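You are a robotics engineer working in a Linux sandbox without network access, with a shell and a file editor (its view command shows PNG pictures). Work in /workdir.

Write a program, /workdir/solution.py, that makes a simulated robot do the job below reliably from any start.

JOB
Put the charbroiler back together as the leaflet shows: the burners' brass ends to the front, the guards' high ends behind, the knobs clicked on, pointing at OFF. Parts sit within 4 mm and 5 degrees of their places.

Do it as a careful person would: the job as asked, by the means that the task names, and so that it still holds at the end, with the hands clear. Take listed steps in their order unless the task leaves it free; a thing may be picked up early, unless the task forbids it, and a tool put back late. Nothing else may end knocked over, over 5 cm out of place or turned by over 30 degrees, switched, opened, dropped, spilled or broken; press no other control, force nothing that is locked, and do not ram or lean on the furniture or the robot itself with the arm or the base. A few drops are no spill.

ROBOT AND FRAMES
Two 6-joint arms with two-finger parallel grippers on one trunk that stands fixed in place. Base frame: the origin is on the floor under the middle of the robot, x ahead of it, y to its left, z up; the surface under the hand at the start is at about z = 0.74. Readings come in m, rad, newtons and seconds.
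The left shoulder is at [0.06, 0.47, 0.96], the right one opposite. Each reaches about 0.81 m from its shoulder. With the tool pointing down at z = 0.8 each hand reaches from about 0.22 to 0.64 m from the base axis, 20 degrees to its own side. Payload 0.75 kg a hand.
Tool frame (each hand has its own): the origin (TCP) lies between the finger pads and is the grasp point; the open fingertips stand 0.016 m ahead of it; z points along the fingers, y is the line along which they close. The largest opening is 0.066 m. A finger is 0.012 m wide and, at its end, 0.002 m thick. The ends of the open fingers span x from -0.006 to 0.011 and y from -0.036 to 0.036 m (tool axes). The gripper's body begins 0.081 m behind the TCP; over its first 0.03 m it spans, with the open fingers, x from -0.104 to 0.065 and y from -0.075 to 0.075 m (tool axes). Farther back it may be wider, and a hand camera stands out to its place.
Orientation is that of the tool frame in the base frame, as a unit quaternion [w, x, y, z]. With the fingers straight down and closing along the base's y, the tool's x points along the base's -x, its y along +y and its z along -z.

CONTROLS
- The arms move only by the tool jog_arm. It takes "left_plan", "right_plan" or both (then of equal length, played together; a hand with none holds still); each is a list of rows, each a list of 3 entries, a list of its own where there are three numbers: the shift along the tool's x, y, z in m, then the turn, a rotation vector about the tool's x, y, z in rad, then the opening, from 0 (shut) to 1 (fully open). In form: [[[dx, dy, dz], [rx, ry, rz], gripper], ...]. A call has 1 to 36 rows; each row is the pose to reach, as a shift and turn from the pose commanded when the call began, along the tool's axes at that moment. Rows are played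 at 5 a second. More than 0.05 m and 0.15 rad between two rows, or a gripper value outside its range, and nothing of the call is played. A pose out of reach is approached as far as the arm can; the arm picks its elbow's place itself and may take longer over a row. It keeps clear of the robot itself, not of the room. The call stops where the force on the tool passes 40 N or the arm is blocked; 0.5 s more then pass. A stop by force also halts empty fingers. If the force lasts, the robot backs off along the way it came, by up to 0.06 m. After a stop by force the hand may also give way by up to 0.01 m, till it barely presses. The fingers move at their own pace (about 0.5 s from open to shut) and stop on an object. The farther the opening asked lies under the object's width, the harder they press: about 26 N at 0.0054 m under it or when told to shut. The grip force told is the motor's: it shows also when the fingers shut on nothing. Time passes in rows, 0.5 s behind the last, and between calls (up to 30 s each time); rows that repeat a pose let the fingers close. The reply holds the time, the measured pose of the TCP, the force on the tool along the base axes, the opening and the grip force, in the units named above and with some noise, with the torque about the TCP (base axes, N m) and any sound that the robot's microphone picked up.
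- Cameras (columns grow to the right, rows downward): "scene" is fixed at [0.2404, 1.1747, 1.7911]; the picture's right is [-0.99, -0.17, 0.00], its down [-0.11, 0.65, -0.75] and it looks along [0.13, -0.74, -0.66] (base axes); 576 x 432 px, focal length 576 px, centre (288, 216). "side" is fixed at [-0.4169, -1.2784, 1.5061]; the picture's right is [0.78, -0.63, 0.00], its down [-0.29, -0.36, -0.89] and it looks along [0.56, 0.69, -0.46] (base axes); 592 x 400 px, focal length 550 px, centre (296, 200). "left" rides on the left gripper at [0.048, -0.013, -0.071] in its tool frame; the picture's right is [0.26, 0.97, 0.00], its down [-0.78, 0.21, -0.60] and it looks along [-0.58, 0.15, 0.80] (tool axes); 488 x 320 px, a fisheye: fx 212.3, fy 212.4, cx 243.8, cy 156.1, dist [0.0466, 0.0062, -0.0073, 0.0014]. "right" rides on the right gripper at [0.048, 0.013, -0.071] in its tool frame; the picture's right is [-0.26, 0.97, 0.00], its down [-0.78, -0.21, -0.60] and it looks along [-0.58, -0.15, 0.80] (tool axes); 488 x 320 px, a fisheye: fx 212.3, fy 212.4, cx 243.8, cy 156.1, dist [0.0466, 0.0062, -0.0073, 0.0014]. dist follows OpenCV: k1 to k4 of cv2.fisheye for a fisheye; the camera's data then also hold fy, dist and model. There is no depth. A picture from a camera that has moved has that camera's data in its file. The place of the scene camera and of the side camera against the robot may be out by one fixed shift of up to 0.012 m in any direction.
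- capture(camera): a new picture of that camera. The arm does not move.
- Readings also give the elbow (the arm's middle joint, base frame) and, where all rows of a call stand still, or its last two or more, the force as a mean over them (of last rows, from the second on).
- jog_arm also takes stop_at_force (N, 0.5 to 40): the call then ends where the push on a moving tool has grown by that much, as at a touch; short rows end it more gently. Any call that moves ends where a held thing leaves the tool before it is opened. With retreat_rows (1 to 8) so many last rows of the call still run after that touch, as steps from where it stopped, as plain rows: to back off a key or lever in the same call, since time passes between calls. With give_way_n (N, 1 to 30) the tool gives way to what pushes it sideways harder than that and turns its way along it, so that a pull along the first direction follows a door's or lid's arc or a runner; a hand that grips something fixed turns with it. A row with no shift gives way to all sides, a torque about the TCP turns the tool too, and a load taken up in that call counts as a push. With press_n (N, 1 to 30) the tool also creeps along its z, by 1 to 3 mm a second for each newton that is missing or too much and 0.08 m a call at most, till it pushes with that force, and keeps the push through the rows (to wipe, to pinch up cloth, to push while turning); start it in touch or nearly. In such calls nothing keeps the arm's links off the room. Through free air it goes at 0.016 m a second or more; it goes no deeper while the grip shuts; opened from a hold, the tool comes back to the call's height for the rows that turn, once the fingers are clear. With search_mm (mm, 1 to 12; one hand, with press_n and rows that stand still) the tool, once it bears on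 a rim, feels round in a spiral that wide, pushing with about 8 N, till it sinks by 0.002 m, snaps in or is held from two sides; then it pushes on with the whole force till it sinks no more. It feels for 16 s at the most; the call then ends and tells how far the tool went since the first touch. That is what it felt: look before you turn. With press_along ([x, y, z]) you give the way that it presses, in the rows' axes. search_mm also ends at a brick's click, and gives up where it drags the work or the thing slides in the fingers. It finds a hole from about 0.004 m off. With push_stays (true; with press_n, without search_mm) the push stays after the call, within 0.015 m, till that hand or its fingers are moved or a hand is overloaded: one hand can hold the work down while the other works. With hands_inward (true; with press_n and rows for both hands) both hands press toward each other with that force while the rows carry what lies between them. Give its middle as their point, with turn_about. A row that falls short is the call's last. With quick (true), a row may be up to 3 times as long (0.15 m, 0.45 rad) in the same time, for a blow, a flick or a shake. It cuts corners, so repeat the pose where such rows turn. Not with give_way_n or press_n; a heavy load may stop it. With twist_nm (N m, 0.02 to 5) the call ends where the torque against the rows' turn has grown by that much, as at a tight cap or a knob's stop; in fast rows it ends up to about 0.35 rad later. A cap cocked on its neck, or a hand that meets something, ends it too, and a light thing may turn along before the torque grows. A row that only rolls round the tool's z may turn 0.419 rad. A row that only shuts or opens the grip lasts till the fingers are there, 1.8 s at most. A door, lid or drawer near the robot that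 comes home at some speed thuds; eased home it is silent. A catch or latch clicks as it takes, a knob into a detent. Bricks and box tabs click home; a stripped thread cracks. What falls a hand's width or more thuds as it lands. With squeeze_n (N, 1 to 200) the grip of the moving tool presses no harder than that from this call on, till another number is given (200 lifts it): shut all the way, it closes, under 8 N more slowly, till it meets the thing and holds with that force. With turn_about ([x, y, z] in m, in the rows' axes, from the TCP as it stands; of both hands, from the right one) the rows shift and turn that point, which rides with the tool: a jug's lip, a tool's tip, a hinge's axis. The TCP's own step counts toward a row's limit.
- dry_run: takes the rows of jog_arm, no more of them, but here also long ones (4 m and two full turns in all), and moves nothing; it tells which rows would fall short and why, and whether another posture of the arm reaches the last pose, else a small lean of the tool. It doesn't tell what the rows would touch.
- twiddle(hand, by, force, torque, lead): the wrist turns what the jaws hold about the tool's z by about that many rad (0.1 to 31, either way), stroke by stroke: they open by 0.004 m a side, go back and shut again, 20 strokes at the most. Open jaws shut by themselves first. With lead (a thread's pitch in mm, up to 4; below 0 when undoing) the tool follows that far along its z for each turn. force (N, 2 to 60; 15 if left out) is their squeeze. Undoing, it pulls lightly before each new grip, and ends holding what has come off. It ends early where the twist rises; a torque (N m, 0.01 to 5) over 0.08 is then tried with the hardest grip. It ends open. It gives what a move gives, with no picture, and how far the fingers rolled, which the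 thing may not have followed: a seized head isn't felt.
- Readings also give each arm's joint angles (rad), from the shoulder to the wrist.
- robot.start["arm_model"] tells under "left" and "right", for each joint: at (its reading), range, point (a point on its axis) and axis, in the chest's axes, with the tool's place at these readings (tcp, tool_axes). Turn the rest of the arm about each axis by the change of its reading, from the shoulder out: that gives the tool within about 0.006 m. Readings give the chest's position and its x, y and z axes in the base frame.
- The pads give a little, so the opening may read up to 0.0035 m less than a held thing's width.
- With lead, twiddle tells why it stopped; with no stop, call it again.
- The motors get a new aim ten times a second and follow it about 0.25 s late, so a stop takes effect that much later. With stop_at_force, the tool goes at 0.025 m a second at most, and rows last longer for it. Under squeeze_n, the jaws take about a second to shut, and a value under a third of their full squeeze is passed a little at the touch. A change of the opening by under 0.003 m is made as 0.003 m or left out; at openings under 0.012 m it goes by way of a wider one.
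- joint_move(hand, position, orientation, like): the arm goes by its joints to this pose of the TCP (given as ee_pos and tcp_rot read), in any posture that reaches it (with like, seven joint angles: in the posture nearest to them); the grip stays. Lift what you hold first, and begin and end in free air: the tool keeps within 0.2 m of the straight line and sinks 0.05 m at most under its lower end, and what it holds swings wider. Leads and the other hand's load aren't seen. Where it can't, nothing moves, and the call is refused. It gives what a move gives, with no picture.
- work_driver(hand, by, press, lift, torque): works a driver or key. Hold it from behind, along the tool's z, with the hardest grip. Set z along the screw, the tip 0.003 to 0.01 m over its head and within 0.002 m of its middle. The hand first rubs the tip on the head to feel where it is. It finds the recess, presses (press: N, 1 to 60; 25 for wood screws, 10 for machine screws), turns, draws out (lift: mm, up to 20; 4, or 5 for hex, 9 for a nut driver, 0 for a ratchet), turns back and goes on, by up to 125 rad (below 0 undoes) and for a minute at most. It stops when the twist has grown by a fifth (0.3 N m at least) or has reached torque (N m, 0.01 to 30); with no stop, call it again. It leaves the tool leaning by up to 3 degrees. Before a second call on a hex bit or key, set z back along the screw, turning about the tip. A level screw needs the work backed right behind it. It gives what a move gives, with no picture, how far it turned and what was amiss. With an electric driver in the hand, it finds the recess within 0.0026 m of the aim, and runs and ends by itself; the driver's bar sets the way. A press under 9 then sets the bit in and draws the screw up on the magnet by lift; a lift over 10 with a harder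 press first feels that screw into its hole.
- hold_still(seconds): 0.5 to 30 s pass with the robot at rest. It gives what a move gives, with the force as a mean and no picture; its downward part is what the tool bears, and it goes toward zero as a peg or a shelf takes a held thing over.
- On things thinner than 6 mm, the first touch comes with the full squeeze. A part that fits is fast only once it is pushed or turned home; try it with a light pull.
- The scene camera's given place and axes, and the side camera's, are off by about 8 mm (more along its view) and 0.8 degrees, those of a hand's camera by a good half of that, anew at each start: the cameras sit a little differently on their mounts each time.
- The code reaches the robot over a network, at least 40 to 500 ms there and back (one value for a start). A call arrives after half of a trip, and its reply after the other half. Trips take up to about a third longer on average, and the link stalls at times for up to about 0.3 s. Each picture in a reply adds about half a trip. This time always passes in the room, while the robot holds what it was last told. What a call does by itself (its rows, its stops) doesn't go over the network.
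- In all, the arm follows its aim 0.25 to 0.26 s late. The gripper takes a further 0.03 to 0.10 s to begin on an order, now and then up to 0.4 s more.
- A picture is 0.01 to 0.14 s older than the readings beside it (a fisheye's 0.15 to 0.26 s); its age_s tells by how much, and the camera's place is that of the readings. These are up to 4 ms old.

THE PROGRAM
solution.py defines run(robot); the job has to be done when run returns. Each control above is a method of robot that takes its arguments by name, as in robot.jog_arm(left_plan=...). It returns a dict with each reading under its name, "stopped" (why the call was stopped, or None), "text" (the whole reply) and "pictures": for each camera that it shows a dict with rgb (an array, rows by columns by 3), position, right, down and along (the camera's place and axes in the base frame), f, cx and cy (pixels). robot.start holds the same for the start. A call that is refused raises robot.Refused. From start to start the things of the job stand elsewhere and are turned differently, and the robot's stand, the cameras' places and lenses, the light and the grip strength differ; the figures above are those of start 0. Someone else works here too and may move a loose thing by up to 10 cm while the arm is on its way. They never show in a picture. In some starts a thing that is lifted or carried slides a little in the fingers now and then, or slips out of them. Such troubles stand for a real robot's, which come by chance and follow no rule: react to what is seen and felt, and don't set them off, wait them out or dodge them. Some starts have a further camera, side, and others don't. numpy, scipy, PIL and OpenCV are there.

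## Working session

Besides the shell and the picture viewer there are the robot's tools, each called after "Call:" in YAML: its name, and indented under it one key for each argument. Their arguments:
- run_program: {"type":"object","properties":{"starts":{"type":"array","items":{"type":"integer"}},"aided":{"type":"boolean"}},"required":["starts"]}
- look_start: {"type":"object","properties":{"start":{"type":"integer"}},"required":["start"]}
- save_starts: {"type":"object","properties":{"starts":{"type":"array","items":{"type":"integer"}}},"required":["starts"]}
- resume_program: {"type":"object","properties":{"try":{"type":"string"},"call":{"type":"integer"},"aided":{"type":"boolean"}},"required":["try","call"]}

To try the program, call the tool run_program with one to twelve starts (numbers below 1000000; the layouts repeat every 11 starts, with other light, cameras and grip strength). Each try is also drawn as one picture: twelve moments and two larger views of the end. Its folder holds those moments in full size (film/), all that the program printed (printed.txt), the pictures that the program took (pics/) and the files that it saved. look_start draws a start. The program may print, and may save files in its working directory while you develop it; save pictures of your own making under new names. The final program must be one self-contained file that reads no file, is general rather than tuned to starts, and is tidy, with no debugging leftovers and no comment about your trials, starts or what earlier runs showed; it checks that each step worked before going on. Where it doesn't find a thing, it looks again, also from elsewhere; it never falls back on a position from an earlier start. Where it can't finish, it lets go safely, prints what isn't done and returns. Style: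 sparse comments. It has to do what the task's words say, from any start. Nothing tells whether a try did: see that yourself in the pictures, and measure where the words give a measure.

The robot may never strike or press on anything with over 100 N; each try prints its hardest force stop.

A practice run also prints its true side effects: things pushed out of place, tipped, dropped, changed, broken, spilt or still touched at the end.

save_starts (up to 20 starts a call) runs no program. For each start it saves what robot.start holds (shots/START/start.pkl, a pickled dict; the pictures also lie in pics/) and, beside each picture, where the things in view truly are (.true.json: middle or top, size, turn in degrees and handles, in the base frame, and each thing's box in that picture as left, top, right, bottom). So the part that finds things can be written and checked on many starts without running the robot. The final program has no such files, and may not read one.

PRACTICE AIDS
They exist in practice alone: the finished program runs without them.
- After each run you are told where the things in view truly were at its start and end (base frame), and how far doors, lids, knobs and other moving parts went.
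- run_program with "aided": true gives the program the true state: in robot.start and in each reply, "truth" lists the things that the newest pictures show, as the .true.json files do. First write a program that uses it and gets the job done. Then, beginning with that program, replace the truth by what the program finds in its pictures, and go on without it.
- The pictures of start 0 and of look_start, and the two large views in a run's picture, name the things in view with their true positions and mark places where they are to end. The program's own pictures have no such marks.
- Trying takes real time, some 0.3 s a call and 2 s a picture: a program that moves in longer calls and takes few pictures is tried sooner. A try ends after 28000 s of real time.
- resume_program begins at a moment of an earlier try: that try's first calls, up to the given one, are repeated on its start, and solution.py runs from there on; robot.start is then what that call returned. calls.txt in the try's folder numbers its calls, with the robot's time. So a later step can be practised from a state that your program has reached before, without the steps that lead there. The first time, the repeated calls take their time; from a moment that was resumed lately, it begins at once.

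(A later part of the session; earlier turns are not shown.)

```bash
cd /workdir && cat src/g_plan.py
```

```text
# ---------------------------------------------------------------- planning

def strain(q):
    """How awkward postures are: stretched out, or near a joint's limit."""
    near = np.maximum(1 - np.minimum(q - LOWEST, HIGHEST - q) / (0.3, 0.2, 0.3, 0.3, 0.45, 0.3), 0)
    stretched = np.maximum(ELBOW_SET + 0.95 - q[..., 2], 0) / 0.4
    return np.where(allowed(q, -0.06), 2 * (near ** 2).sum(-1) + 3 * stretched ** 2, np.inf)


def rolled(angle, height):
    return frame(height * UP) @ frame(R=rx(angle)) @ frame(-height * UP)


class Stance:
    """One way to have a part at a spot: by which arm and grasp, how wide the fingers open there
    and how far above it the hand moves freely."""

    def __init__(self, spot, pose, arm, grasp, width):
        self.spot, self.pose, self.arm, self.grasp, self.width = spot, pose, arm, grasp, width
        self.opening = self.hover = None
        self.leeway = [0, 0]

    def find_leeway(self, bench):
        """How far the hand has room and strength to pitch its load either way."""
        arm = self.arm
        for k, side in enumerate(SIDES):
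            for pitch in side * np.array([1, 2, 3, 4.5, 6]) * DEG:
                q = arm.joints(self.pose @ frame(2 * MM * UP, ry(pitch)) @ self.grasp)
                feasible = allowed(q, 0.04) and (arm.can_lift(q) or abs(pitch) < 2.5 * DEG)
                if not feasible or bench.room(arm, q, self.width, arm.part, reach=MM) < -MM:
                    break
                self.leeway[k] = pitch

    def eased(self, pose):
        """The given pose of the load, but for its roll and any swing that the hand cannot undo."""
        slip = self.grasp @ self.arm.held
        pitch = untwist(inv(self.pose) @ pose @ inv(slip))[4]
        return pose @ frame(R=ry(np.clip(pitch, *self.leeway) - pitch) @ rx(untwist(slip)[3]))

    def approach(self, kind, height):
        """The part's pose on its way down to here."""
        berth = self.spot.axes @ kind.berths[self.spot.seat] if self.spot.seat is not None and height > 26 * MM else 0
        return shifted(self.pose, height * UP + berth)

    def rate(self, bench, part, slack):
        """Works out opening and hover, and tells how risky the stance is. With slack the hand may graze things."""
        arm, tool, seated = self.arm, self.pose @ self.grasp, self.spot.seat is not None
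        postures = arm.joints(np.array([shifted(tool, h * MM * way_out(tool)) for h in (0, 12, 30)]))
        if not allowed(postures).all():
            return np.inf
        margin = 0.5 * MM - slack
        for gap in np.array([2.5, 3.5, 5] if part.kind is GRATE else [2.5, 3.5, 5, 7]) * MM:
            opening, room = min(self.width + 2 * gap, FULL_OPENING), gap
            for k, q in enumerate(postures):
                room = min(room, bench.room(arm, q, opening, part, reach=room) + (2.5 * MM if k == 0 else 0))
                if room <= margin:
                    break
            if room <= margin:
                break
            margin, self.opening = room, opening
        if self.opening is None:
            return np.inf
        raised = self.pose[2, 3] - self.spot.pose[2, 3]
        need = 6 * MM if seated else bench.gap(carry(self.pose, part.kind.points) + 12 * MM * UP, part, 8 * MM) - 2 * MM
        for hover in (part.kind.gates[0] + 14 * MM - raised if seated else 50 * MM) + np.arange(7) * 12 * MM:
            q = arm.joints(self.approach(part.kind, hover) @ self.grasp)
            if allowed(q) and bench.room(arm, q, self.opening, part, inv(self.grasp), 7 * MM) > need - slack:
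                self.hover = hover
                return (max(4 * MM - margin, 0) / (2 * MM)) ** 2
        return np.inf


class Spot:
    """A place where a part may rest, with the cost of each way to lie there, arm and grasp."""

    def __init__(self, bench, weight, pose, ways, grasps, widths, seat=None):
        self.arms, self.pose, self.grasps, self.widths, self.seat = bench.arms, pose, grasps, widths, seat
        self.poses, self.axes = np.array([pose @ T for T, _ in ways]), bench.body[:3, :3]
        tools = self.poses[:, None] @ grasps
        own = np.array([np.broadcast_to(cost, len(grasps)) for _, cost in ways])
        own = np.where(self.blocked(bench.body, tools), np.inf, own)
        postures = np.stack([arm.joints(tools) for arm in self.arms], 1)
        self.cost = strain(postures) + own[:, None]
        self.least = self.cost.min(0)
        self.postures = np.take_along_axis(postures, self.cost.argmin(0)[None, ..., None], 0)[0]
        self.weak = effort(self.postures, weight) > np.array([[arm.stall - 0.002] for arm in self.arms])
        self.stances = {}

    def leg(self, onward):
        """Costs of carrying the part on from here. An arm too weak to lift it can only reach farther out,
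        and has little height for turning it round."""
        change = onward.postures - self.postures
        rise = np.maximum(-change[..., 1], 0)
        stuck = (rise > 0.07) | (self.pose[2, 3] < TABLE + 0.02)
        toil = np.where(stuck, np.inf, 1 + (rise / 0.025) ** 2 + 5 * (np.abs(change[..., 5]) > 2.8))
        return self.least + onward.least + np.where(self.weak, toil, 0)

    @staticmethod
    def blocked(body, tools):
        """A quick test for a hand in the robot's stand or in a side of the firebox."""
        corners = np.c_[HAND_CORNERS, np.ones(len(HAND_CORNERS))].T
        x, y, z = np.moveaxis((tools @ corners)[..., :3, :], -2, 0)
        stand = (x < STAND[0] + 10 * MM) & (np.abs(y) < STAND[1]) & (z < STAND[2] + 10 * MM)
        x, y, z = np.moveaxis((inv(body) @ tools @ corners)[..., :3, :], -2, 0) / MM
        wall = (np.abs(x) < 135) & (np.abs(y) > INNER - 2) & (np.abs(y) < OUTER + 2) & (z < WALL_TOP + 2)
        return (stand | wall).any(-1)

    def stance(self, bench, part, slack, arm, grasp):
        """The best stance for an arm and grasp, or None if checking it has changed its cost."""
        key = self.cost[:, arm, grasp].argmin(), arm, grasp
        if key not in self.stances:
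            self.stances[key] = Stance(self, self.poses[key[0]], self.arms[arm], self.grasps[grasp], self.widths[grasp])
            risk = self.stances[key].rate(bench, part, slack)
            if risk:
                self.cost[key] += risk
                self.least[arm, grasp] = self.cost[:, arm, grasp].min()
                return None
        return self.stances[key]


class Plan:
    """The cheapest way to bring a part to one of the given seats, directly or by way of a resting place.
    Without seats, the cheapest way to set it down."""
    RELAY, LIMIT = 2.5, 25

    def __init__(self, bench, part, seats, slack=0.0):
        self.bench, self.part = bench, part
        kind, arms = part.kind, bench.arms
        holder = next((arm for arm in arms if arm.part is part), None)
        grasps, widths, costs = kind.grasps, kind.widths, kind.grasp_costs
        if holder:
            grasps, widths = np.array([inv(holder.held), *grasps]), np.r_[holder.width, widths]
            costs = np.r_[0, costs]
        shunned = {False: np.zeros((len(arms), len(grasps))), True: np.zeros((len(arms), len(grasps)))}
        for arm, grasp, seating in part.spoilt:
            alike = norm((grasps - grasp)[:, :3] / (0.5, 0.5, 0.5, 20 * MM), axis=(1, 2)) < 1
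            for key in shunned if seating is None else [seating]:
                shunned[key][arms.index(arm)] += 3 * alike
        spot = lambda pose, ways, seat=None: Spot(bench, kind.weight, pose, ways, grasps, widths, seat)
        touch = carry(kind.grasps[len(kind.grasps) // 2], FINGERTIP)[2] + 4 * MM
        start = spot(part.pose, [(rolled(t, touch), self.tilt_cost(t, widths)) for t in kind.tilts])
        if holder:
            start.least[:] = np.inf
            start.least[arms.index(holder), 0] = 0
            start.postures[:], start.weak[:] = holder.q, not holder.can_lift(holder.q)
        ends = [spot(bench.body @ kind.seats[k], self.ways_in(grasps), k) for k in seats]
        relays = [spot(pose, [(np.eye(4), self.RELAY / 2 + cost)]) for pose, cost in self.shelves()]
        if holder and part.home is not None:
            relays.append(spot(part.home, [(np.eye(4), self.RELAY)]))
        routes = [(start, end) for end in ends or relays] + [(start, relay, end) for relay in relays for end in ends]
        self.cost, self.steps = np.inf, []
        queue = [(0, k) for k in range(len(routes))]
        while queue:
            spots = routes[queue[0][1]]
            legs = [a.leg(b) + costs + shunned[b.seat is not None] for a, b in zip(spots, spots[1:])]
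            cost = sum(leg.min() for leg in legs)
            if cost > self.LIMIT + 6 * slack / MM:
                heapq.heappop(queue)
            elif cost > queue[0][0]:
                heapq.heapreplace(queue, (cost, queue[0][1]))
            else:
                choices = [np.unravel_index(leg.argmin(), leg.shape) for leg in legs]
                wanted = [(s, c) for k, c in enumerate(choices) for s in spots[k:k + 2]][bool(holder):]
                if all(s.stance(bench, part, slack, *c) for s, c in wanted[::-1]):
                    self.cost, self.steps = cost, [s.stance(bench, part, slack, *c) for s, c in wanted]
                    break

    @staticmethod
    def tilt_cost(tilt, widths):
        return np.where(widths * abs(tilt) > 13 * MM, np.inf, (tilt * (widths + 40 * MM) / (11 * MM)) ** 2)

    def ways_in(self, grasps):
        """Ways to lie over a seat when let go. A knob is best pushed on by an upright hand."""
        kind, ways = self.part.kind, []
        for turn, (roll, shift, height) in itertools.product(kind.turns, kind.askew):
            T = frame((0, shift, 0), rx(roll)) @ turn
            cost = (roll / (9 * DEG)) ** 2 + (height / (10 * MM)) ** 2 + (height > 7 * MM) + (kind is KNOB) * 16 * grasps[:, 2, 0] ** 2
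            ways.append((shifted(T, (height - carry(T, kind.shape.corners)[:, 2].min()) * UP), cost))
        return ways

    def shelves(self):
        kind = self.part.kind
        places = both_ways((50,) if kind is KNOB else (0, 35, 70))
        for y, yaw in itertools.product(places, range(0, 360, 90) if kind is KNOB else (90, 270)):
            pose = self.bench.body @ flat(kind.shelf, y * MM, yaw * DEG, LEDGE * MM)
            if self.bench.gap(carry(pose, kind.points) + 4 * MM * UP, self.part, 4 * MM) > 2 * MM:
                yield pose, (y / 70) ** 2 / 2


class Rake:
    """A way to draw a part that lies too far off or too near. Lengthwise it is gripped, if the hand reaches so far.
    Sideways the fingertips are set behind an edge of it: open ones keep it straight, shut ones reach farther."""
    OPEN = [(56 * MM, 0, offset) for offset in (0, -15, 15)]
    SHUT = [(0, yaw, offset) for offset in (0, -40, 40, -80, 80) for yaw in (0, -20, 20)]

    def __init__(self, bench, part, berth):
        self.bench, self.part, start = bench, part, part.pose
        self.arm = min(bench.arms, key=lambda arm: norm(arm.shoulder - start[:3, 3]))
        self.spare, self.need = min(self.gap(start) - MM, berth), self.awkward(start)
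        sideways = [self.across, self.swing] if part.kind is GRATE and self.need > 0.15 else [self.across]
        if any(draw(start) for draw in sideways[::-1 if part.balks % 2 else 1]):
            return
        for draw, length in itertools.product(sideways, sorted(both_ways(range(3, 37, 3)), key=abs)):
            way = [start @ frame((0.01 * k * np.sign(length), 0, 0)) for k in range(abs(length) + 1)]
            near = self.awkward(way[-1]) < min(0.02, self.need - 0.01)
            if all(map(self.free, way)) and (near or draw(way[-1])) and self.tow(way):
                return
        self.tools = []

    def gap(self, place):
        return self.bench.gap(carry(place, self.part.kind.points) + 2 * MM * UP, self.part, 14 * MM)

    def free(self, place):
        return self.gap(place) > self.spare

    def awkward(self, place):
        easy = 0.42 if self.part.kind is GRATE else 0.55
        return max(norm((place[:3, 3] - self.arm.shoulder)[:2]) - easy, 0) + max(0.31 - place[0, 3], 0)

    def extended(self, start, step, count=60):
        """The places that repeating a step leads through, as long as they are free and ever handier."""
        way = [start]
        while len(way) < count and self.awkward(way[-1] @ step) < self.awkward(way[-1]) and self.free(way[-1] @ step):
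            way.append(way[-1] @ step)
        return way

    def swing(self, start):
        """Draws one end of a grate round the other by its tab, which holds however far the fingers lean."""
        holds, least, self.opening = GRATE.tows, np.inf, GRATE.tow_opening
        for end, side, flip in itertools.product(SIDES, repeat=3):
            pivot = frame((-end * GRATE_FOOT * MM, 0, 0))
            way = self.extended(start, pivot @ frame(R=rz(side * 3 * DEG)) @ inv(pivot), 18)[:-2]
            if len(way) > 10 and self.awkward(way[-1]) < self.need - 0.025 and self.gap(way[-1]) > 13 * MM:
                tabs = holds[(end * holds[:, 0, 3] > 0) & (flip * holds[:, 0, 1] > 0.9)]
                cost, tools = self.follow(self.sampled(way), tabs, self.opening)
                if cost + 100 * self.awkward(way[-1]) < least:
                    least = cost + 100 * self.awkward(way[-1])
                    self.places, self.tools, self.gripping = self.sampled(way), tools, True
        return least < np.inf

    @staticmethod
    def sampled(way):
        return np.array(way[:-1:3] + way[-1:])

    def clear(self, q, opening):
        return self.bench.room(self.arm, q, opening, self.part, reach=3 * MM, floor=TABLE - 4 * MM) > 2.5 * MM

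    def tow(self, way):
        kind, places = self.part.kind, self.sampled(way)
        holds, opening = kind.tows, kind.tow_opening
        levers = (holds @ PADS)[:, 0, 3] * (0.3 + abs(unit((way[-1] - way[0])[:3, 3]) @ way[0][:3, 1]))
        costs = np.mean([strain(self.arm.joints(place @ holds)) for place in places], 0)
        costs += 3 * (1 + holds[:, 2, 2]) + (levers / 0.04) ** 2
        order = np.argsort(costs + (2 + 8 * self.part.balks) * holds[:, 2, 1] ** 2)
        for k in order[costs[order] < 7][:200]:
            tools = places @ holds[k]
            if all(self.clear(q, opening) for q in self.arm.joints(tools)):
                # Slanted fingers ride up on the part unless they bear down a little.
                tools[1:, 2, 3] -= 9 * MM * abs(holds[k, 2, 1])
                self.places, self.tools, self.opening, self.gripping = places, list(tools), opening, True
                return True
        return False

    def across(self, start):
        ways = []
        for side, slant in itertools.product(SIDES, both_ways((0, 15, 30))):
            way = self.extended(start, frame(rz(slant * DEG) @ (0, side * 0.01, 0)))
            if self.awkward(way[-1]) < min(0.06, self.need - 0.01):
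                ways.append((self.awkward(way[-1]) + abs(slant) / 3000, side, way))
        ways.sort(key=lambda w: w[0])
        hooking = self.part.kind is RADIANT
        return (any(self.tow(way[:count]) for count in ((40,) if hooking else (40, 22, 15, 9)) for _, _, way in ways)
                or hooking and any(self.choose(way, side, self.OPEN) for _, side, way in ways)
                or hooking and any(self.choose(way[:6], side, self.SHUT) for _, side, way in ways))

    def choose(self, way, side, styles):
        self.places, self.gripping = self.sampled(way), False
        for self.opening, yaw, offset in styles:
            hooks = [frame((offset * MM, 0, 0)) @ self.hooks(side, self.opening, yaw + turn) for turn in (90, 270)]
            self.tools = min((self.follow(self.places, poses, self.opening) for poses in hooks), key=lambda f: f[0])[1]
            if self.tools:
                return True
        return False

    def hooks(self, side, opening, yaw):
        """Tool poses with the fingertips just behind the part, one for each lean."""
        shape, fingers, poses = self.part.kind.shape, np.vstack(fingers_at(opening, FINGER_EDGES)), []
        for lean in range(-45, 46, 3):
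            R = rz(yaw * DEG) @ ry(lean * DEG) @ DOWN
            x, y, z = R @ fingers[fingers[:, 2] > 14.5 * MM].T
            pose = frame((-x.mean(), -side * (shape.high[1] + 3.5 * MM + (y * side).max()), 5 * MM - z.min()), R)
            if shape.distance(carry(pose, np.vstack([*fingers_at(opening), PALM_POINTS]))).min() > -4 * MM:
                poses.append(pose)
        return np.array(poses)

    def follow(self, places, hooks, opening):
        total, tools = 0, []
        for place in places:
            postures = self.arm.joints(place @ hooks)
            costs = strain(postures) + 40 * (1 + hooks[:, 2, 2])
            k = next((k for k in np.argsort(costs) if costs[k] < np.inf and self.clear(postures[k], opening)), None)
            if k is None:
                return np.inf, []
            total, tools = total + costs[k] / len(places), tools + [place @ hooks[k]]
        return total, tools


def find_route(bench, arm, goal, margin=20 * MM):
    """Joint angles that take the hand and its load to the goal, up and over what is in the way."""
    room = lambda q, reach: bench.room(arm, q, arm.opening, arm.part, arm.held, reach)
    stop = lambda q: (q, arm.tool(q)[:3, 3], room(q, margin) - 1.5 * MM)

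    def free(a, b, widening=0.15):
        length = arm.stride(a[0], b[0])
        if b[0][1] < a[0][1] - 0.004 and not (arm.can_lift(a[0]) and arm.can_lift(b[0])):
            return False
        spans = [(0, length)]
        for low, high in spans:
            middle = (low + high) / 2
            q = a[0] + (b[0] - a[0]) * middle / max(length, MM)
            place = arm.tool(q)[:3, 3]
            need = min(margin, *(least + widening * norm(place - p) for _, p, least in (a, b)))
            spare = room(q, need + 30 * MM) - need
            if spare < 0:
                return False
            step = max(spare, 5 * MM)
            spans += [span for span in ((low, middle - step), (middle + step, high)) if span[0] < span[1]]
        return True

    def ladder(q, climbing):
        rungs = [stop(q)]
        for _ in range(8):
            last, tool = rungs[-1][0], shifted(arm.tool(rungs[-1][0]), 30 * MM * UP)
            wrist = tool[:3, 3] - HAND * tool[:3, 2] - arm.shoulder
            q = arm.joints(shifted(tool, -unit(wrist) * max(norm(wrist) - 0.585, 0)))
            if (q[1] < last[1]) == climbing and not (arm.can_lift(last) and arm.can_lift(q)):
                q = with_shoulder(last, last[1], 30 * MM)
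            rung = stop(q)
            if not allowed(q, 0.1) or not 0.01 < np.abs(q - last).max() < 1 or rung[2] < min(rungs[0][2], 4 * MM):
                break
            if not (free(rungs[-1], rung, 0) if climbing else free(rung, rungs[-1], 0)):
                break
            rungs.append(rung)
        return rungs

    def drawn_in(q):
        return stop(np.r_[q[0], 0.1, 1.4, q[3:]])

    if goal[1] < arm.q[1] and not arm.can_lift(arm.q):
        goal = with_shoulder(goal, arm.q[1], 0)
    if free(stop(arm.q), stop(goal)):
        return [goal]
    out, back = ladder(arm.q, True), ladder(goal, False)
    pairs = sorted(itertools.product(range(len(out)), range(len(back))), key=sum)
    for shares in ((), (0.5,), (0, 1)):
        for i, j in pairs:
            hubs = [drawn_in(out[i][0] + (back[j][0] - out[i][0]) * share) for share in shares]
            stops = [out[i], *hubs, back[j]]
            if all(hub[2] > 0.8 * margin for hub in hubs) and all(map(free, stops, stops[1:])):
                # Stopping twice at a corner keeps the arm from cutting it.
                return [q for q, _, _ in out[1:i + 1] + stops[i == 0:] + back[:j + 1][::-1]]
    if margin > 10 * MM:
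        return find_route(bench, arm, goal, margin / 2)
    rng = np.random.default_rng(int(1e4 * norm(arm.q)))
    for _ in range(400):
        i, j = rng.integers(len(out)), rng.integers(len(back))
        shares = np.clip(rng.uniform(-0.5, 1.5, 6), 0, 1)
        hub = stop(out[i][0] + (back[j][0] - out[i][0]) * shares + rng.normal(0, (0.2, 0, 0.1, 0, 0.15, 0)))
        if allowed(hub[0]) and hub[2] > 0.8 * margin and free(out[i], hub) and free(hub, back[j]):
            return [q for q, _, _ in out[1:i + 1] + [hub, hub] + back[:j + 1][::-1]]
    raise Halted(f'the {arm.hand} arm has no clear way')


def viewpoints(bench, arm, part):
    """Postures near the present one, first those from which the camera would place a part's ends best."""
    tool, shape, rated = arm.tool(), part.kind.shape, []
    pic = Picture(bench.robot.start['pictures'][arm.hand])
    bench.hide_fingers(pic, arm)
    axes = rz(yaw_of(tool))
    ends = np.vstack([adjoint(frame(-end))[:3] for end in part.kind.ends(np.eye(4))])
    for away, aside, up, tip in itertools.product((0, 60, 120), (0, -70, 70), (0, 50), (0, -15, 15)):
        q = arm.joints(shifted(tool, axes @ (away, aside, up) * MM) @ frame(R=ry(tip * DEG)))
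        if allowed(q, -0.05) and bench.room(arm, q, arm.opening) > 12 * MM:
            into = inv(arm.camera(q))
            edges = Edges(pic, shape, into @ part.pose, [(BODY, into @ bench.body)], spacing=8)
            if len(edges) > 15:
                info = edges.J.T @ (edges.J * edges.weights(0, np.full(len(edges), 0.3), 1)[:, None])
                doubt = np.trace(ends @ np.linalg.inv(info + np.linalg.inv(spread(5, 3))) @ ends.T) ** 0.5
                rated.append((doubt / MM + 0.1 * strain(q) + arm.stride(arm.q, q), q))
    return spaced(arm, rated)


def side_views(bench, arm, part, yaws, leans, distances):
    """Postures from which the camera sees a part's whole length from the side. Earlier values are preferred."""
    target, rated = carry(part.pose, (part.kind.shape.low + part.kind.shape.high) / 2), []
    for (i, yaw), (j, lean), (k, distance) in itertools.product(*map(enumerate, (yaws, leans, distances))):
        turn = rz(yaw * arm.side * DEG)
        R = turn @ ry(-lean * DEG) @ DOWN
        camera = target + distance * turn @ ry(-(lean + 12) * DEG) @ UP
        q = arm.joints(frame(camera - R @ arm.mount[:3, 3], R))
        if allowed(q) and bench.room(arm, q, FULL_OPENING) > 20 * MM:
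            rated.append((strain(q) + 0.5 * i + j + 0.6 * k, q))
    return spaced(arm, rated)


def spaced(arm, rated):
    chosen = []
    for _, q in sorted(rated, key=lambda r: r[0]):
        if all(norm(arm.camera(q)[:3, 3] - arm.camera(other)[:3, 3]) > 55 * MM for other in chosen):
            chosen.append(q)
    return chosen or [arm.q]
```

```bash
cd /workdir && ls runs | tail -14 && cat dev/resume.py && cat dev/dbg.py && head -5 runs/036*/log.txt && head -5 runs/037*/log.txt
```

```text
031_start54
032_start52
033_start52
034_start47
035_start55
035_start56
035_start57
035_start58
035_start59
035_start60
035_start61
035_start62
036_start56
037_start51


def main(robot):
    global JOB, W
    def when(run, n): return float([l.split()[1] for l in open('/workdir/runs/%s/calls.txt' % run) if l.split()[0] == str(n)][0])
    run, n = min(RESUME, key=lambda r: abs(when(*r) - robot.start['time_s']))
    D = pickle.load(open('/workdir/runs/%s/snaps.pkl' % run, 'rb')); ALL = pickle.load(open('/workdir/runs/%s/dump.pkl' % run, 'rb'))
    S = [s for s in D['snaps'] if s['n'] == n and s['why'] in ('advance', 'trouble')][0]; W = D['W']
    robot.start = dict(robot.start, pictures={h: next(d['raw'] for d in ALL if d['hand'] == h) for h in HANDS})
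    job = JOB = Job(robot); B = job.bench; B.body, B.far, B.wide = S['body'], S['far'], S['wide']
    for name, T, seat, level, home in S['parts']:
        p = Part(next(k for k in KINDS if k.name == name), T); p.seat, p.level, p.home = seat, level, home; B.parts.append(p)
    for a, d, l, more in zip(B.arms, S['arms'], S['loads'], S.get('more', [None] * 2)):
        a.__dict__.update(d); a.part = None if l is None else B.parts[l]
        if more: a.play.__dict__.update(more[0]); a.sights = more[1]
        else: a.sights = [(x['q'], x['camera'], np.linalg.inv(2 * a.SCATTER)) for x in ALL if x['hand'] == a.hand and x['n'] <= n]
        a.play.weight = a.part.kind.weight if a.part else 0
    for p, rested in zip(B.parts, S.get('rested', [])): p.rested = rested
    del ALL
    log('RESUME', run, n)
    if S.get('lost') is not None: job.attempt(job.recover, Lost(B.parts[S['lost']], 'lost'))
    for kind in [k for k in KINDS if job.free_seats(k)][:KINDS_MORE]:
        if not job.install(kind): break


# ======== development hooks
import pickle, time, traceback
np.set_printoptions(precision=1, suppress=True, linewidth=200)
KNAME = {'tube burner': 'burner', 'flame radiant': 'radiant', 'cast iron grate': 'grate', 'splash guard': 'guard', 'grease trough': 'trough', 'gas knob': 'knob'}
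class Spy:
    def __init__(s, robot): s.r, s.start, s.Refused, s.n, s.truth, s.last, s.t = robot, robot.start, robot.Refused, 0, robot.start.get('truth'), robot.start, 0
    def __getattr__(s, name):
        def call(**kw):
            s.n += 1
            r = getattr(s.r, name)(**kw)
            if name == 'capture': s.truth, s.raw = r.get('truth'), r['pictures'][kw['camera']]
            else:
                s.last, s.t = r, r.get('time_s', s.t)
                extra = [l for l in r['text'].split('\n') if any(w in l.lower() for w in ('sound', 'heard', 'click', 'thud', 'reach', 'short', 'left the', 'slid'))]
                if r.get('stopped') or extra or 'press_n' in kw and name == 'jog_arm': log('!!', name, r.get('stopped'), ' / '.join(l for l in r['text'].split('\n') if not l.startswith(('left_', 'right_', 'chest', 'time_s')))[:330])
            return r
        return call
SPY = None; W = np.eye(4); DUMP = []; JOB = None
def log(*a): print('%4d' % SPY.n, *a, flush=True, file=OUT)
def true_poses():
    return [(KNAME[t['name']], flat(t['centre'][0], t['centre'][1], (t['yaw'] + (0 if t['name'] == 'grease trough' else 90)) * DEG, t['foot_top_z'][0]), t) for t in SPY.truth or [] if t['name'] in KNAME]
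def versus(part):
    c = [(norm((inv(W) @ T)[:3, 3] - part.pose[:3, 3]), inv(W) @ T, t) for k, T, t in true_poses() if k == part.kind.name]
    if not c: return ''
    d, T, t = min(c, key=lambda x: x[0])
    if d > .06: return 'true: none near'
    T = min((T @ u for u in part.kind.turns), key=lambda U: norm(U - part.pose))
    mid = carry(part.pose, (part.kind.shape.low + part.kind.shape.high) / 2)
    e = (np.r_[T[:2, 3], t['centre'][2]] - mid) @ rz(yaw_of(part.pose))
    return 'true-mine %s yaw %.1f' % (e / MM, wrap(yaw_of(T) - yaw_of(part.pose)) / DEG)
def desc(s):
    G = s.grasp; rel = inv(s.spot.pose) @ s.pose
    return '%s p%.0f r%.0f o%.0f w%.0f t%.0f z%.0f op%.1f h%.0f' % (s.arm.hand[0], np.arcsin(G[2, 0]) / DEG, np.arcsin(G[2, 1]) / DEG, carry(G, FINGERTIP - (0, 0, .004))[0] / MM, s.width / MM, np.arcsin(rel[2, 1]) / DEG, rel[2, 3] / MM, (s.opening - s.width) / 2 / MM, s.hover / MM)
def hook(cls, name):
    def deco(f):
        old = getattr(cls, name); setattr(cls, name, lambda *a, **k: f(old, *a, **k))
    return deco
def tw(T): d = untwist(T); return np.r_[d[:3] / MM, d[3:] / DEG]
FITS = []
@hook(Fit, '__init__')
def _(old, s, pic, shape, guess, cov, *a, **k):
    old(s, pic, shape, guess, cov, *a, **k); FITS.append((shape, s, guess)); del FITS[:-30]
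@hook(Job, 'survey')
def _(old, job):
    global W, JOB
    JOB = job; old(job); b = job.bench
    log('survey', {k.name: b.missing(k) for k in KINDS if b.missing(k)}, 'body', b.body[:2, 3] / MM, '%.2f' % (yaw_of(b.body) / DEG), 'cpu %.0f' % time.process_time())
    tr = [(KNAME[t['name']], np.array(t['centre'][:2])) for t in SPY.start.get('truth') or [] if t['name'] in KNAME]
    if tr:
        pairs = [(p.pose[:2, 3], min((c for k, c in tr if k == p.kind.name), key=lambda c: norm(c - p.pose[:2, 3]), default=np.zeros(2))) for p in b.parts]
        A, B = map(np.array, zip(*[(a, c) for a, c in pairs if norm(a - c) < .04] or pairs))
        a, c = A - A.mean(0), B - B.mean(0); yaw = np.arctan2((a[:, 0] * c[:, 1] - a[:, 1] * c[:, 0]).sum(), (a * c).sum())
        W = frame(np.r_[B.mean(0) - rz(yaw)[:2, :2] @ A.mean(0), 0], rz(yaw))
        log('W', tw(W), 'rms %.1f' % (np.sqrt(((A @ W[:2, :2].T + W[:2, 3] - B) ** 2).mean()) / MM), 'true body', (W @ b.body)[:2, 3] / MM, '%.2f' % (yaw_of(W @ b.body) / DEG))
TARGET = None
@hook(Bench, 'look')
def _(old, b, arm, *a, **k):
    before, held = arm.tool(), arm.held; del FITS[:]
    v = old(b, arm, *a, **k)
    f = [f for s, f, g in FITS if s is BODY]
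    txt = 'look ' + ('body n%d s%.2f' % (f[-1].count, f[-1].support) if f else '') + ' dtool %s' % tw(inv(before) @ arm.tool())
    if arm.part:
        f = [f for s, f, g in FITS if s is arm.part.kind.shape]
        if f: txt += ' | load s%.2f/%d d%s' % (arm.load_support, len(f), tw(inv(PADS) @ arm.held @ inv(held) @ PADS))
        if TARGET is not None: m = arm.part.kind.misfit(arm.part.pose, TARGET) / MM; txt += ' | x%.1f y%.1f,%.1f z%.1f,%.1f' % (m[:, 0].mean(), *m[:, 1], *m[:, 2])
        txt += ' ' + versus(arm.part)
    log(txt)
    DUMP.append(dict(n=SPY.n, raw=SPY.raw, hand=arm.hand, q=arm.q, camera=v.camera, cov=v.cov, mount=arm.mount, opening=arm.opening, held=arm.held, load=b.parts.index(arm.part) if arm.part else None, body=b.body, parts=[(p.kind.name, p.pose, p.seat) for p in b.parts], truth=SPY.truth, W=W))
    return v
@hook(Bench, 'measure')
def _(old, b, part, *a, **k):
    before = part.pose; del FITS[:]
    ok = old(b, part, *a, **k); f = max((f for s, f, g in FITS if s is part.kind.shape), key=lambda f: f.merit)
    log('measure', part.kind.name, bool(ok), 'n%d s%.2f' % (f.count, f.support), 'd', tw(inv(before) @ part.pose), versus(part)); return ok
@hook(Plan, '__init__')
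def _(old, P, b, part, *a, **k):
    t = time.process_time(); old(P, b, part, *a, **k)
    log('PLAN', part.kind.name, (part.pose[:3, 3] / MM).round(), 'cost %.1f %.1fs' % (P.cost, time.process_time() - t), 'seat', P.steps[-1].spot.seat if P.steps else None, ' | '.join(desc(s) for s in P.steps))
@hook(Job, 'put')
def _(old, job, part, stance):
    global TARGET
    TARGET = stance.pose
    try: return old(job, part, stance)
    finally: TARGET = None
@hook(Arm, 'set_fingers')
def _(old, arm, w, *a, **k):
    before = arm.tool(); old(arm, w, *a, **k)
    if w == 0 or arm.part: log('fingers %.1f -> %.1f' % (w / MM, arm.opening / MM), 'F%.0f' % SPY.last[arm.hand + '_gripper_force'], 'moved', tw(inv(before) @ arm.tool()))
@hook(Arm, 'creep')
def _(old, arm, goal, point=None, *a, **k):
    old(arm, goal, point, *a, **k)
    p = goal[:3, 3] if point is None else point
    if VERBOSE: log('  creep err', (carry(arm.tool() @ inv(goal), p) - p) / MM, untwist(arm.tool() @ inv(goal))[3:] / DEG)
MOVES = []
@hook(Arm, 'move')
def _(old, arm, path, pace=FAST, touching=False):
    q0, c0, side = arm.q, unchain(arm.command), arm.play.side
    try: old(arm, path, pace, touching)
    except Halted: snap('halt', hand=arm.hand, q0=q0, path=path); raise
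    MOVES.append(dict(n=SPY.n, t=SPY.t, hand=arm.hand, q0=q0, c0=c0, side0=side, side=arm.play.side, path=np.array(path), c=unchain(arm.command), q=arm.q, pace=pace, rest=0, free=not touching, load=arm.part and arm.part.kind.name, held=arm.held, force=SPY.last[arm.hand + '_wrist_force']))
@hook(Rake, '__init__')
def _(old, r, b, part, berth):
    old(r, b, part, berth); log('RAKE', part.kind.name, (tw(inv(r.places[0]) @ r.places[-1])[[0, 1, 5]], r.opening, r.gripping, 'roll %.0f' % (np.arcsin(r.tools[0][2, 1]) / DEG)) if r.tools else None, [round(np.arccos(-T[2, 2]) / DEG) for T in r.tools])
def snap(why, **more):
    b = JOB.bench
    arms = [{k: v for k, v in a.__dict__.items() if k not in ('robot', 'play', 'part', 'sights')} for a in b.arms]
    SNAPS.append(dict(n=SPY.n, why=why, body=b.body, far=b.far, wide=b.wide, parts=[(p.kind.name, p.pose, p.seat, p.level, p.home) for p in b.parts], arms=arms, loads=[b.parts.index(a.part) if a.part in b.parts else None for a in b.arms], more=[(copy.deepcopy(a.play.__dict__), list(a.sights)) for a in b.arms], rested=[p.rested for p in b.parts], **more))
SNAPS = []
old_route = find_route
def find_route(bench, arm, goal, *a, **k):
    t = time.process_time()
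    try: r = old_route(bench, arm, goal, *a, **k)
    except Halted: snap('route', hand=arm.hand, goal=goal); raise
    if time.process_time() - t > 3: log('slow route %.1f' % (time.process_time() - t))
    return r
@hook(Job, 'recover')
def _(old, job, trouble):
    log('TROUBLE', trouble); snap('trouble', lost=job.bench.parts.index(trouble.part) if isinstance(trouble, Lost) else None); old(job, trouble)
@hook(Job, 'sits')
def _(old, job, part, arm):
    wanted = part.pose; ok = old(job, part, arm)
    log('SITS' if ok else 'MISSEATED', part.kind.name, tw(inv(wanted) @ part.pose), versus(part)); return ok
@hook(Job, 'advance')
def _(old, job, kind):
    snap('advance'); old(job, kind)
@hook(Bench, 'search_table')
def _(old, b, *a, **k):
    n = len(b.parts); old(b, *a, **k)
    log('search', len(b.parts) - n, 'found; missing', {k.name: b.missing(k) for k in KINDS if b.missing(k)}, [(p.kind.name, (p.pose[:2, 3] / MM).round(), versus(p)) for p in b.parts[n:]] if n else '')
@hook(Bench, 'measure_across')
def _(old, b, arm, view):
    held = arm.held; del FITS[:]; old(b, arm, view); f = FITS[-1][1]
    m = arm.part.kind.misfit(arm.part.pose, TARGET) / MM
    log('across n%d s%.2f' % (f.count, f.support), 'd', tw(inv(PADS) @ arm.held @ inv(held) @ PADS), '| x%.1f y%.1f,%.1f z%.1f,%.1f' % (m[:, 0].mean(), *m[:, 1], *m[:, 2]), versus(arm.part))
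@hook(Bench, 'search_near')
def _(old, b, *a, **k):
    n = len(b.parts); old(b, *a, **k)
    log('search near', [(p.kind.name, (p.pose[:3, 3] / MM).round(), p.level, versus(p)) for p in b.parts[n:]])
@hook(Job, 'install')
def _(old, job, kind):
    return old(job, kind) if not ONLY or kind.name in ONLY else True
def report():
    if not JOB or JOB.bench.body is None: return
    b = JOB.bench
    print('seated', ''.join(str(sum(p.seat is not None for p in b.parts if p.kind is k)) for k in KINDS), 'calls', SPY.n, 'sim %.0f cpu %.0f' % (SPY.t, time.process_time()))
ONLY = ()
VERBOSE = True
main = run
def run(robot):
    global SPY
    SPY = Spy(robot)
    global OUT
    OUT = open('log.txt', 'w')
    try: main(SPY)
    except Exception: print(traceback.format_exc()[-600:]); log(traceback.format_exc())
    log('END sim %.0f s cpu %.0f s' % (SPY.t, time.process_time()))
    report(); pickle.dump(dict(snaps=SNAPS, start={k: v for k, v in robot.start.items() if k != 'pictures'}, W=W), open('snaps.pkl', 'wb'))
    pickle.dump(DUMP, open('dump.pkl', 'wb')); pickle.dump(MOVES, open('moves.pkl', 'wb'))
   0 RESUME 035_start56 945
   1 views right 6
   3 look body n833 s0.57 dtool [ 0.1 -0.3 -0.1  0.1 -0.   0.1]
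   3 measure trough True n383 s0.44 d [-0.8  2.3 10.9  0.5  5.7 -0.2] true-mine [-12.8  -3.   -0.5] yaw 0.2
   5 look body n833 s0.63 dtool [ 0.2  0.3 -0.2 -0.  -0.1 -0.1]
   0 RESUME 031_start51 914
   1 views right 6
   3 look body n824 s0.68 dtool [ 0.  -0.1  0.  -0.  -0.  -0. ]
   3 measure trough True n466 s0.67 d [-2.  -2.7 -1.7 -1.5  0.5 -0.4] true-mine [0.3 1.7 2. ] yaw 0.4
   5 look body n881 s0.68 dtool [ 0.1  0.2 -0.4 -0.  -0.1 -0.1]
```

```bash
cd /workdir && cat src/e_arm.py
```

```text
# ---------------------------------------------------------------- the arms

UPPER_ARM, ELBOW_SET, FOREARM, HAND = 0.3059, 0.196, 0.3, 0.1997
LOWEST = np.array([-2.0, -1.1, ELBOW_SET + 0.3, -2.8, 0.26, -2.85])
HIGHEST = np.array([2.0, 1.265, 2.8, 2.8, 2.05, 2.85])
FAST, SLOW = 32 * MM, 5 * MM
CAMERA_MOUNT = {'left': frame((0.048, -0.0128, -0.071), rot((-0.5433, -0.4199, 1.2654))),
                'right': frame((0.048, 0.0128, -0.0702), rot((-0.4481, -0.5832, 1.7606)))}


def chain(q):
    """Tool pose from the shoulder, the elbow and wrist, and the tool's twist per joint."""
    turned = rz(q[0])
    fore = turned @ ry(q[1] + q[2])
    rolled = fore @ rz(q[3])
    R = rolled @ ry(q[4]) @ rz(q[5])
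    elbow = turned @ ry(q[1] + ELBOW_SET)[:, 2] * UPPER_ARM
    wrist = elbow + fore[:, 2] * FOREARM
    axes = np.array([(0, 0, 1), turned[:, 1], turned[:, 1], fore[:, 2], rolled[:, 1], R[:, 2]])
    return frame(wrist + R[:, 2] * HAND, R), np.array([elbow, wrist]), axes


def jacobian(q):
    T, (elbow, wrist), axes = chain(q)
    levers = T[:3, 3] - np.array([0 * elbow, 0 * elbow, elbow, wrist, wrist, wrist])
    return np.c_[np.cross(axes, levers) @ T[:3, :3], axes @ T[:3, :3]].T


def unchain(T):
    """Joint angles for tool poses from the shoulder; beyond reach the elbow comes out straight."""
    x, y, z = np.moveaxis(T[..., :3, 3] - T[..., :3, 2] * HAND, -1, 0)
    pan, r = np.arctan2(y, x), np.hypot(x, y)
    bend = np.arccos(np.clip((r * r + z * z - UPPER_ARM ** 2 - FOREARM ** 2) / (2 * UPPER_ARM * FOREARM), -1, 1))
    lift = np.arctan2(r, z) - np.arctan2(FOREARM * np.sin(bend), UPPER_ARM + FOREARM * np.cos(bend))
    c, s, cf, sf = np.cos(pan), np.sin(pan), np.cos(lift + bend), np.sin(lift + bend)
    rows = np.array([[c * cf, s * cf, -sf], [-s, c, 0 * c], [c * sf, s * sf, cf]])
    W = np.moveaxis(rows, (0, 1), (-2, -1)) @ T[..., :3, :3]
    return np.stack([pan, lift - ELBOW_SET, bend + ELBOW_SET, np.arctan2(W[..., 1, 2], W[..., 0, 2]),
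                     np.arccos(np.clip(W[..., 2, 2], -1, 1)), np.arctan2(W[..., 2, 1], -W[..., 2, 0])], -1)


def allowed(q, slack=0.0):
    return ((q > LOWEST - slack) & (q < HIGHEST + slack)).all(-1)


def way_out(tool):
    """The steepest way that keeps the fingers on their own sides of a part."""
    return unit(UP - tool[:3, 1] * tool[2, 1])


def effort(q, weight):
    """How far the shoulder must trail its command in order to rise with a load."""
    fore = q[..., 1] + q[..., 2]
    wrist = UPPER_ARM * np.sin(q[..., 1] + ELBOW_SET) + FOREARM * np.sin(fore)
    hand = HAND * (np.sin(fore) * np.cos(q[..., 4]) + np.cos(fore) * np.cos(q[..., 3]) * np.sin(q[..., 4]))
    return 0.0428 + 0.09 * (wrist - 0.45) + 0.0091 * weight * (wrist + hand)


def with_shoulder(q, angle, height):
    """The posture with the shoulder at a given angle, the wrist at a height above its own and the hand's bearing kept."""
    T, (_, wrist), _ = chain(q)
    drop = wrist[2] + height - UPPER_ARM * np.cos(angle + ELBOW_SET)
    elbow = max(np.arccos(np.clip(drop / FOREARM, -1, 1)) - angle, LOWEST[2] - 0.05)
    wrist = chain(np.r_[q[0], angle, elbow, q[3:]])[1][1]
    return unchain(frame(wrist + HAND * T[:3, 2], T[:3, :3]))


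class Play:
    """How far the joints rest from their command: sag, and friction against the last motion."""
    JERK = np.array([1.2, 2, 2.7, 3, 3, 3]) * 1e-3

    def __init__(self):
        self.values = 1e-3 * np.array([[0, 0, 0, 2.3, 0, 0], [23, 60, 6.6, 19.4, 29, 2.5], [5, 0, 4, 7, 0, 1],
                                       [0, 0, 20, 3, 0, 0], [0, 0, 20, 4, 0, 0], [0, 0, 0, 3, 0, 0]])
        doubt = 1e-3 * np.array([[2, 3, 0, 1, 2, 0], [6, 15, 1, 3, 8, 0.7], [8, 15, 3, 2, 4, 2],
                                 [3, 3, 15, 1, 1, 0], [6, 6, 15, 1, 1, 0], [3, 3, 0, 1, 1, 0]])
        self.cov = np.array([np.diag(d ** 2) for d in doubt])
        self.side, self.weight = np.zeros(6), 0.0

    def terms(self, q, side):
        far = UPPER_ARM * np.sin(q[1] + ELBOW_SET) + FOREARM * np.sin(q[1] + q[2]) - 0.45
        load = -self.weight * chain(q)[0][2, :3] @ jacobian(q)[:3]
        return np.c_[np.ones(6), np.full(6, far), load, -side, -side * far, -side * np.abs(load)]

    def offset(self, q, side):
        return (self.terms(q, side) * self.values).sum(1)

    def unsettle(self, milliradians):
        """Lets the sag drift, and the friction a little."""
        self.cov[:, 0, 0] += np.square(1e-3 * np.asarray(milliradians))
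        self.cov[:, 3, 3] += np.square(0.25e-3 * np.asarray(milliradians))

    def learn(self, q, command, sliding):
        h = self.terms(q, self.side)
        gain = np.einsum('jab,jb->ja', self.cov, h) * sliding[:, None]
        stretched = np.array([0, 1, 2, 0, 1, 0]) * 1.2e-3 / max(q[2] - ELBOW_SET, 0.2)
        total = (gain * h).sum(1) + (0.8 * self.JERK) ** 2 + stretched ** 2
        self.values += gain * ((q - command - (h * self.values).sum(1)) / total)[:, None]
        self.cov -= gain[:, :, None] * gain[:, None] / total[:, None, None]


class Halted(Exception):
    """A step did not go as planned."""


class Stuck(Halted):
    """A part cannot be found or taken."""


class Lost(Halted):
    """A part is not where it was thought to be."""

    def __init__(self, part, how):
        super().__init__(f'a {part.kind.name} {how}')
        self.part = part


class Arm:
    """One arm. q holds joint readings; tool and camera give where these truly put the hand."""
    DOUBT = np.r_[25 * MM, 25 * MM, 5 * MM, np.array([0.4, 0.4, 2, 0.8, 0.8, 2.5, 2.5, 2.5]) * DEG,
                  np.full(3, 1.2 * MM), np.full(3, 0.2 * DEG)]
    SCATTER = spread(0.6, 0.17)
    SUBSETS = np.array(list(itertools.product((False, True), repeat=6)))

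    def __init__(self, robot, hand):
        self.robot, self.hand = robot, hand
        self.side = 1 if hand == 'left' else -1
        self.shoulder = np.array([0.06, 0.47 * self.side, 0.96])
        self.mount = CAMERA_MOUNT[hand]
        self.forget()
        self.play, self.stall = Play(), 0.071
        self.hold(None)
        self.read(robot.start)
        self.grip, self.command, self.adrift = 1.0, self.reading, True

    def read(self, reply):
        value = lambda name: np.array(reply[f'{self.hand}_{name}'], float)
        turn = Rotation.from_quat(np.roll(value('tcp_rot'), -1)).as_matrix()
        self.reading, self.angles = frame(value('ee_pos') - self.shoulder, turn), value('joint angles')
        q = self.angles[[0, 1, 3, 4, 5, 6]] * (-self.side, 1, 1, -self.side, 1, -self.side)
        J, miss = jacobian(q)[:3], (inv(chain(q)[0]) @ self.reading)[:3, 3]
        self.q = q + J.T @ np.linalg.solve(J @ J.T + 0.1 * np.eye(3), miss)
        self.opening = float(value('gripper_width'))
        if self.part:
            self.part.pose = self.tool() @ self.held

    # where the hand truly is

    def forget(self):
        self.errors, self.cov, self.sights = np.zeros(17), np.diag(self.DOUBT ** 2), []
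        self.local = np.zeros(6)

    def base(self, errors):
        return frame(self.shoulder + errors[:3], rot((errors[3], errors[4], 0)))

    def modelled(self, q, errors):
        return self.base(errors) @ chain(q + errors[5:11])[0] @ self.mount @ twist(errors[11:])

    def slopes(self, q, errors):
        camera = self.modelled(q, errors)
        from_base = adjoint(inv(camera) @ self.base(errors))[:, :5]
        return np.c_[from_base, adjoint(inv(self.mount)) @ jacobian(q + errors[5:11]), np.eye(6)]

    def camera(self, q=None):
        return self.modelled(self.q if q is None else q, self.errors) @ twist(self.local)

    def tool(self, q=None):
        return self.camera(q) @ inv(self.mount)

    def joints(self, tools):
        end = self.mount @ twist(self.errors[11:]) @ twist(self.local) @ inv(self.mount)
        return unchain(inv(self.base(self.errors)) @ tools @ inv(end)) - self.errors[5:11]

    def forearm(self, q):
        elbow, wrist = carry(self.base(self.errors), chain(q + self.errors[5:11])[1])
        return np.linspace(elbow, wrist, 9)

    def camera_cov(self):
        H = self.slopes(self.q, self.errors)
        return H @ self.cov @ H.T + self.SCATTER

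    def calibrate(self, camera, info):
        """Takes in where a picture of the body has shown the camera to be."""
        noise = np.linalg.inv(info + np.linalg.inv(spread(100, 30)))
        self.sights.append((self.q, camera, np.linalg.inv(noise + self.SCATTER)))
        for _ in range(3 if len(self.sights) < 4 else 1):
            H, g = np.diag(self.DOUBT ** -2), -self.errors / self.DOUBT ** 2
            for q, seen, weight in self.sights:
                miss, J = untwist(inv(self.modelled(q, self.errors)) @ seen), self.slopes(q, self.errors)
                trust = 1 / (1 + miss @ weight @ miss / 25) if len(self.sights) > 3 else 1
                H, g = H + trust * J.T @ weight @ J, g + trust * J.T @ weight @ miss
            self.cov = np.linalg.inv(H)
            self.errors = self.errors + self.cov @ g
        self.local = 0.8 * self.SCATTER @ weight @ untwist(inv(self.modelled(self.q, self.errors)) @ camera)

    def hold(self, part, held=None, width=None):
        self.part, self.held, self.taken, self.width, self.load_support = part, held, held, width, 0.6
        self.pivot = part and PADS @ frame(R=ry(np.arctan2(-held[0, 2], -held[2, 2])))
        self.play.weight = part.kind.weight if part else 0.0
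        self.play.unsettle([0, 3, 3, 1, 2, 0])

    def slip(self):
        """How the load has moved since it was taken: about the pads, with z down."""
        return untwist(inv(self.pivot) @ self.held @ inv(self.taken) @ self.pivot)

    def slipped(self, slip):
        return self.pivot @ twist(slip) @ inv(self.pivot) @ self.taken

    def wrenched(self):
        """Whether something turns the load so hard that it pries the fingers apart."""
        return self.opening > self.width + 2.5 * MM

    # moving

    def can_lift(self, q):
        """Far out, the shoulder can hold and lower a heavy part but not raise it."""
        return effort(q, self.play.weight) < self.stall

    def rest_command(self):
        self.play.side = np.zeros(6)
        return chain(np.clip(self.q - self.play.offset(self.q, self.play.side), LOWEST, HIGHEST))[0]

    def anchor(self):
        """In free air, makes the commanded pose known again."""
        if self.adrift:
            goal = self.rest_command()
            turn = np.roll(Rotation.from_matrix(goal[:3, :3]).as_quat(), 1)
            try:
                reply = self.robot.joint_move(hand=self.hand, position=(goal[:3, 3] + self.shoulder).tolist(),
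                                              orientation=turn.tolist(), like=self.angles.tolist())
            except self.robot.Refused:
                return
            self.read(reply)
            self.command, self.adrift = goal, bool(reply['stopped'])
            self.play.unsettle([3, 8, 8, 3, 3, 3])

    def send(self, poses, **options):
        steps = [untwist(inv(self.command) @ T).tolist() for T in poses]
        reply = self.robot.jog_arm(**{self.hand + '_plan': [[s[:3], s[3:], self.grip] for s in steps]}, **options)
        self.command = poses[-1]
        self.read(reply)
        pressing = 'press_n' in options
        short = not pressing and any(words in reply['text'] for words in ('out of reach', "robot's body", 'short by'))
        if reply['stopped'] or short or pressing:
            self.command, self.adrift = self.rest_command(), True
            self.play.unsettle([5, 15, 10, 5, 5, 5])
        if self.part and ('left the tool' in str(reply['stopped']) or self.opening < max(self.width - 6 * MM, MM)):
            raise Lost(self.part, 'slipped out of the fingers')
        if short or reply['stopped'] and not pressing:
            raise Halted(f'the {self.hand} arm ' + ('was stopped' if reply['stopped'] else 'fell short'))
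        return reply

    def set_fingers(self, opening):
        self.grip = float(np.clip(opening / FULL_OPENING, 0, 1))
        self.send([self.command] * 3)

    @staticmethod
    def stride(a, b):
        """Length of a move, with turns counted as the way of a point 0.31 m out."""
        twists = np.array([jacobian(q) @ (b - a) for q in (a, (a + b) / 2, b)])
        return max(norm(twists[:, :3], axis=1).max(), 0.31 * norm(twists[:, 3:], axis=1).max(), 0.2 * np.abs(b - a).max())

    def move(self, path, pace=FAST, touching=False):
        """Takes the joints through the given angles. A joint that is to rest gets a command in the middle of its play."""
        play, rows, travel = self.play, [], 0.0
        last, q = unchain(self.command), self.q
        for goal in path:
            start, step, side = q, goal - q, np.sign(goal - q)
            eased = last + 0.8 * (play.offset(q, play.side) - play.offset(q, 0 * side))
            pace_here = pace if min(q[2], goal[2]) > ELBOW_SET + 0.6 else min(pace, FAST / 2)
            parts = int(np.ceil(self.stride(q, goal) / pace_here - 0.1)) or 1
            for share in np.arange(0 if pace < FAST and (side != play.side)[:3].any() else 1, parts + 1) / parts:
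                q = start + step * share
                command = np.where(side == 0, eased, q - play.offset(q, side))
                command[2] = max(command[2], ELBOW_SET + 0.2)
                count = int(self.stride(last, command) / (40 * MM if pace == FAST else 8 * MM)) + 1
                rows += [chain(last + (command - last) * k / count)[0] for k in range(1, count + 1)]
                last = command
            play.side, travel = side, travel + norm(step)
        play.unsettle(np.array([0.6, 1.5, 1.5, 0.8, 1.2, 0.7]) * (0.7 + 2.5 * min(travel, 1.5)))
        self.local = self.local * np.exp(-travel ** 2)
        rows.append(rows[-1])
        for first in range(0, len(rows), 36):
            self.send(rows[first:first + 36])
        if self.part and not self.adrift and side[1] < 0 and self.q[1] - q[1] > 0.012 and self.q[1] - last[1] > 0.082:
            self.stall = min(self.stall, effort(self.q, play.weight) - 0.002)
        elif pace < FAST:
            done = (self.q - start) * side
            play.learn(self.q, last, done > np.maximum(0.7 * np.abs(step), 2e-3) if touching else (side != 0) & (done > -2e-3))

    def heave(self):
        """Tries the shoulder alone where it may be too weak to rise; a rise of the whole arm would then end in a dip."""
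        if self.part and self.can_lift(self.q) and effort(self.q, self.play.weight) > self.stall - 0.008:
            self.move([self.q - (0, 0.035, 0, 0, 0, 0)], SLOW)
            if not self.can_lift(self.q):
                raise Halted(f'the {self.hand} arm cannot lift a {self.part.kind.name} here')

    def rise(self, height, tool=None):
        """Takes the hand up from a pose, as steeply as it can reach."""
        tool = self.tool() if tool is None else tool
        ways = (unit((1 - share) * way_out(tool) - share * tool[:3, 2]) for share in (0, 0.25, 0.5, 0.75, 1))
        goals = (shifted(tool, height * way) for way in ways)
        self.creep(next((goal for goal in goals if allowed(self.joints(goal), 0.05)), tool), touching=True)

    def trimmed(self, goal, point, upright):
        """Joint angles toward a tool pose; a joint stays put where moving it would do more harm than good."""
        wanted = self.joints(goal)
        if not allowed(wanted, 0.08):
            raise Halted(f'the {self.hand} arm cannot reach')
        step = wanted - self.q
        A = np.array([1, 1, upright, 0.04, 0.04, 0.1])[:, None] * adjoint(inv(frame(point)) @ goal) @ jacobian(wanted)
        best, least, strong = self.q, np.inf, self.can_lift(self.q)
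        for moving in self.SUBSETS:
            B = A[:, moving]
            change = np.zeros(6)
            change[moving] = step[moving] + np.linalg.solve(B.T @ B + 4e-4 * np.eye(moving.sum()), B.T @ A @ (step * ~moving))
            jerk = self.play.JERK * np.where(change * self.play.side > 0, 0.8, 1.0) * moving
            cost = norm(A @ (change - step)) ** 2 + norm(A * jerk) ** 2 + 4e-4 * norm(change - step) ** 2
            if cost < least and (strong or change[1] >= 0):
                best, least = self.q + change, cost
        return best

    def creep(self, goal, point=None, upright=1.0, tolerance=np.inf, touching=False):
        """A short exact move that brings a point of the hand or its load to where the goal has it."""
        point = goal[:3, 3] if point is None else point
        for _ in range(4):
            q = self.trimmed(goal, point, upright)
            if (q == self.q).all():
                return
            self.move([q], SLOW, touching)
            miss = untwist(inv(frame(point)) @ self.tool() @ inv(goal) @ frame(point))
            if norm(miss * (1, 1, upright / 2, 0.02, 0.02, 0.1)) < tolerance:
                return
```

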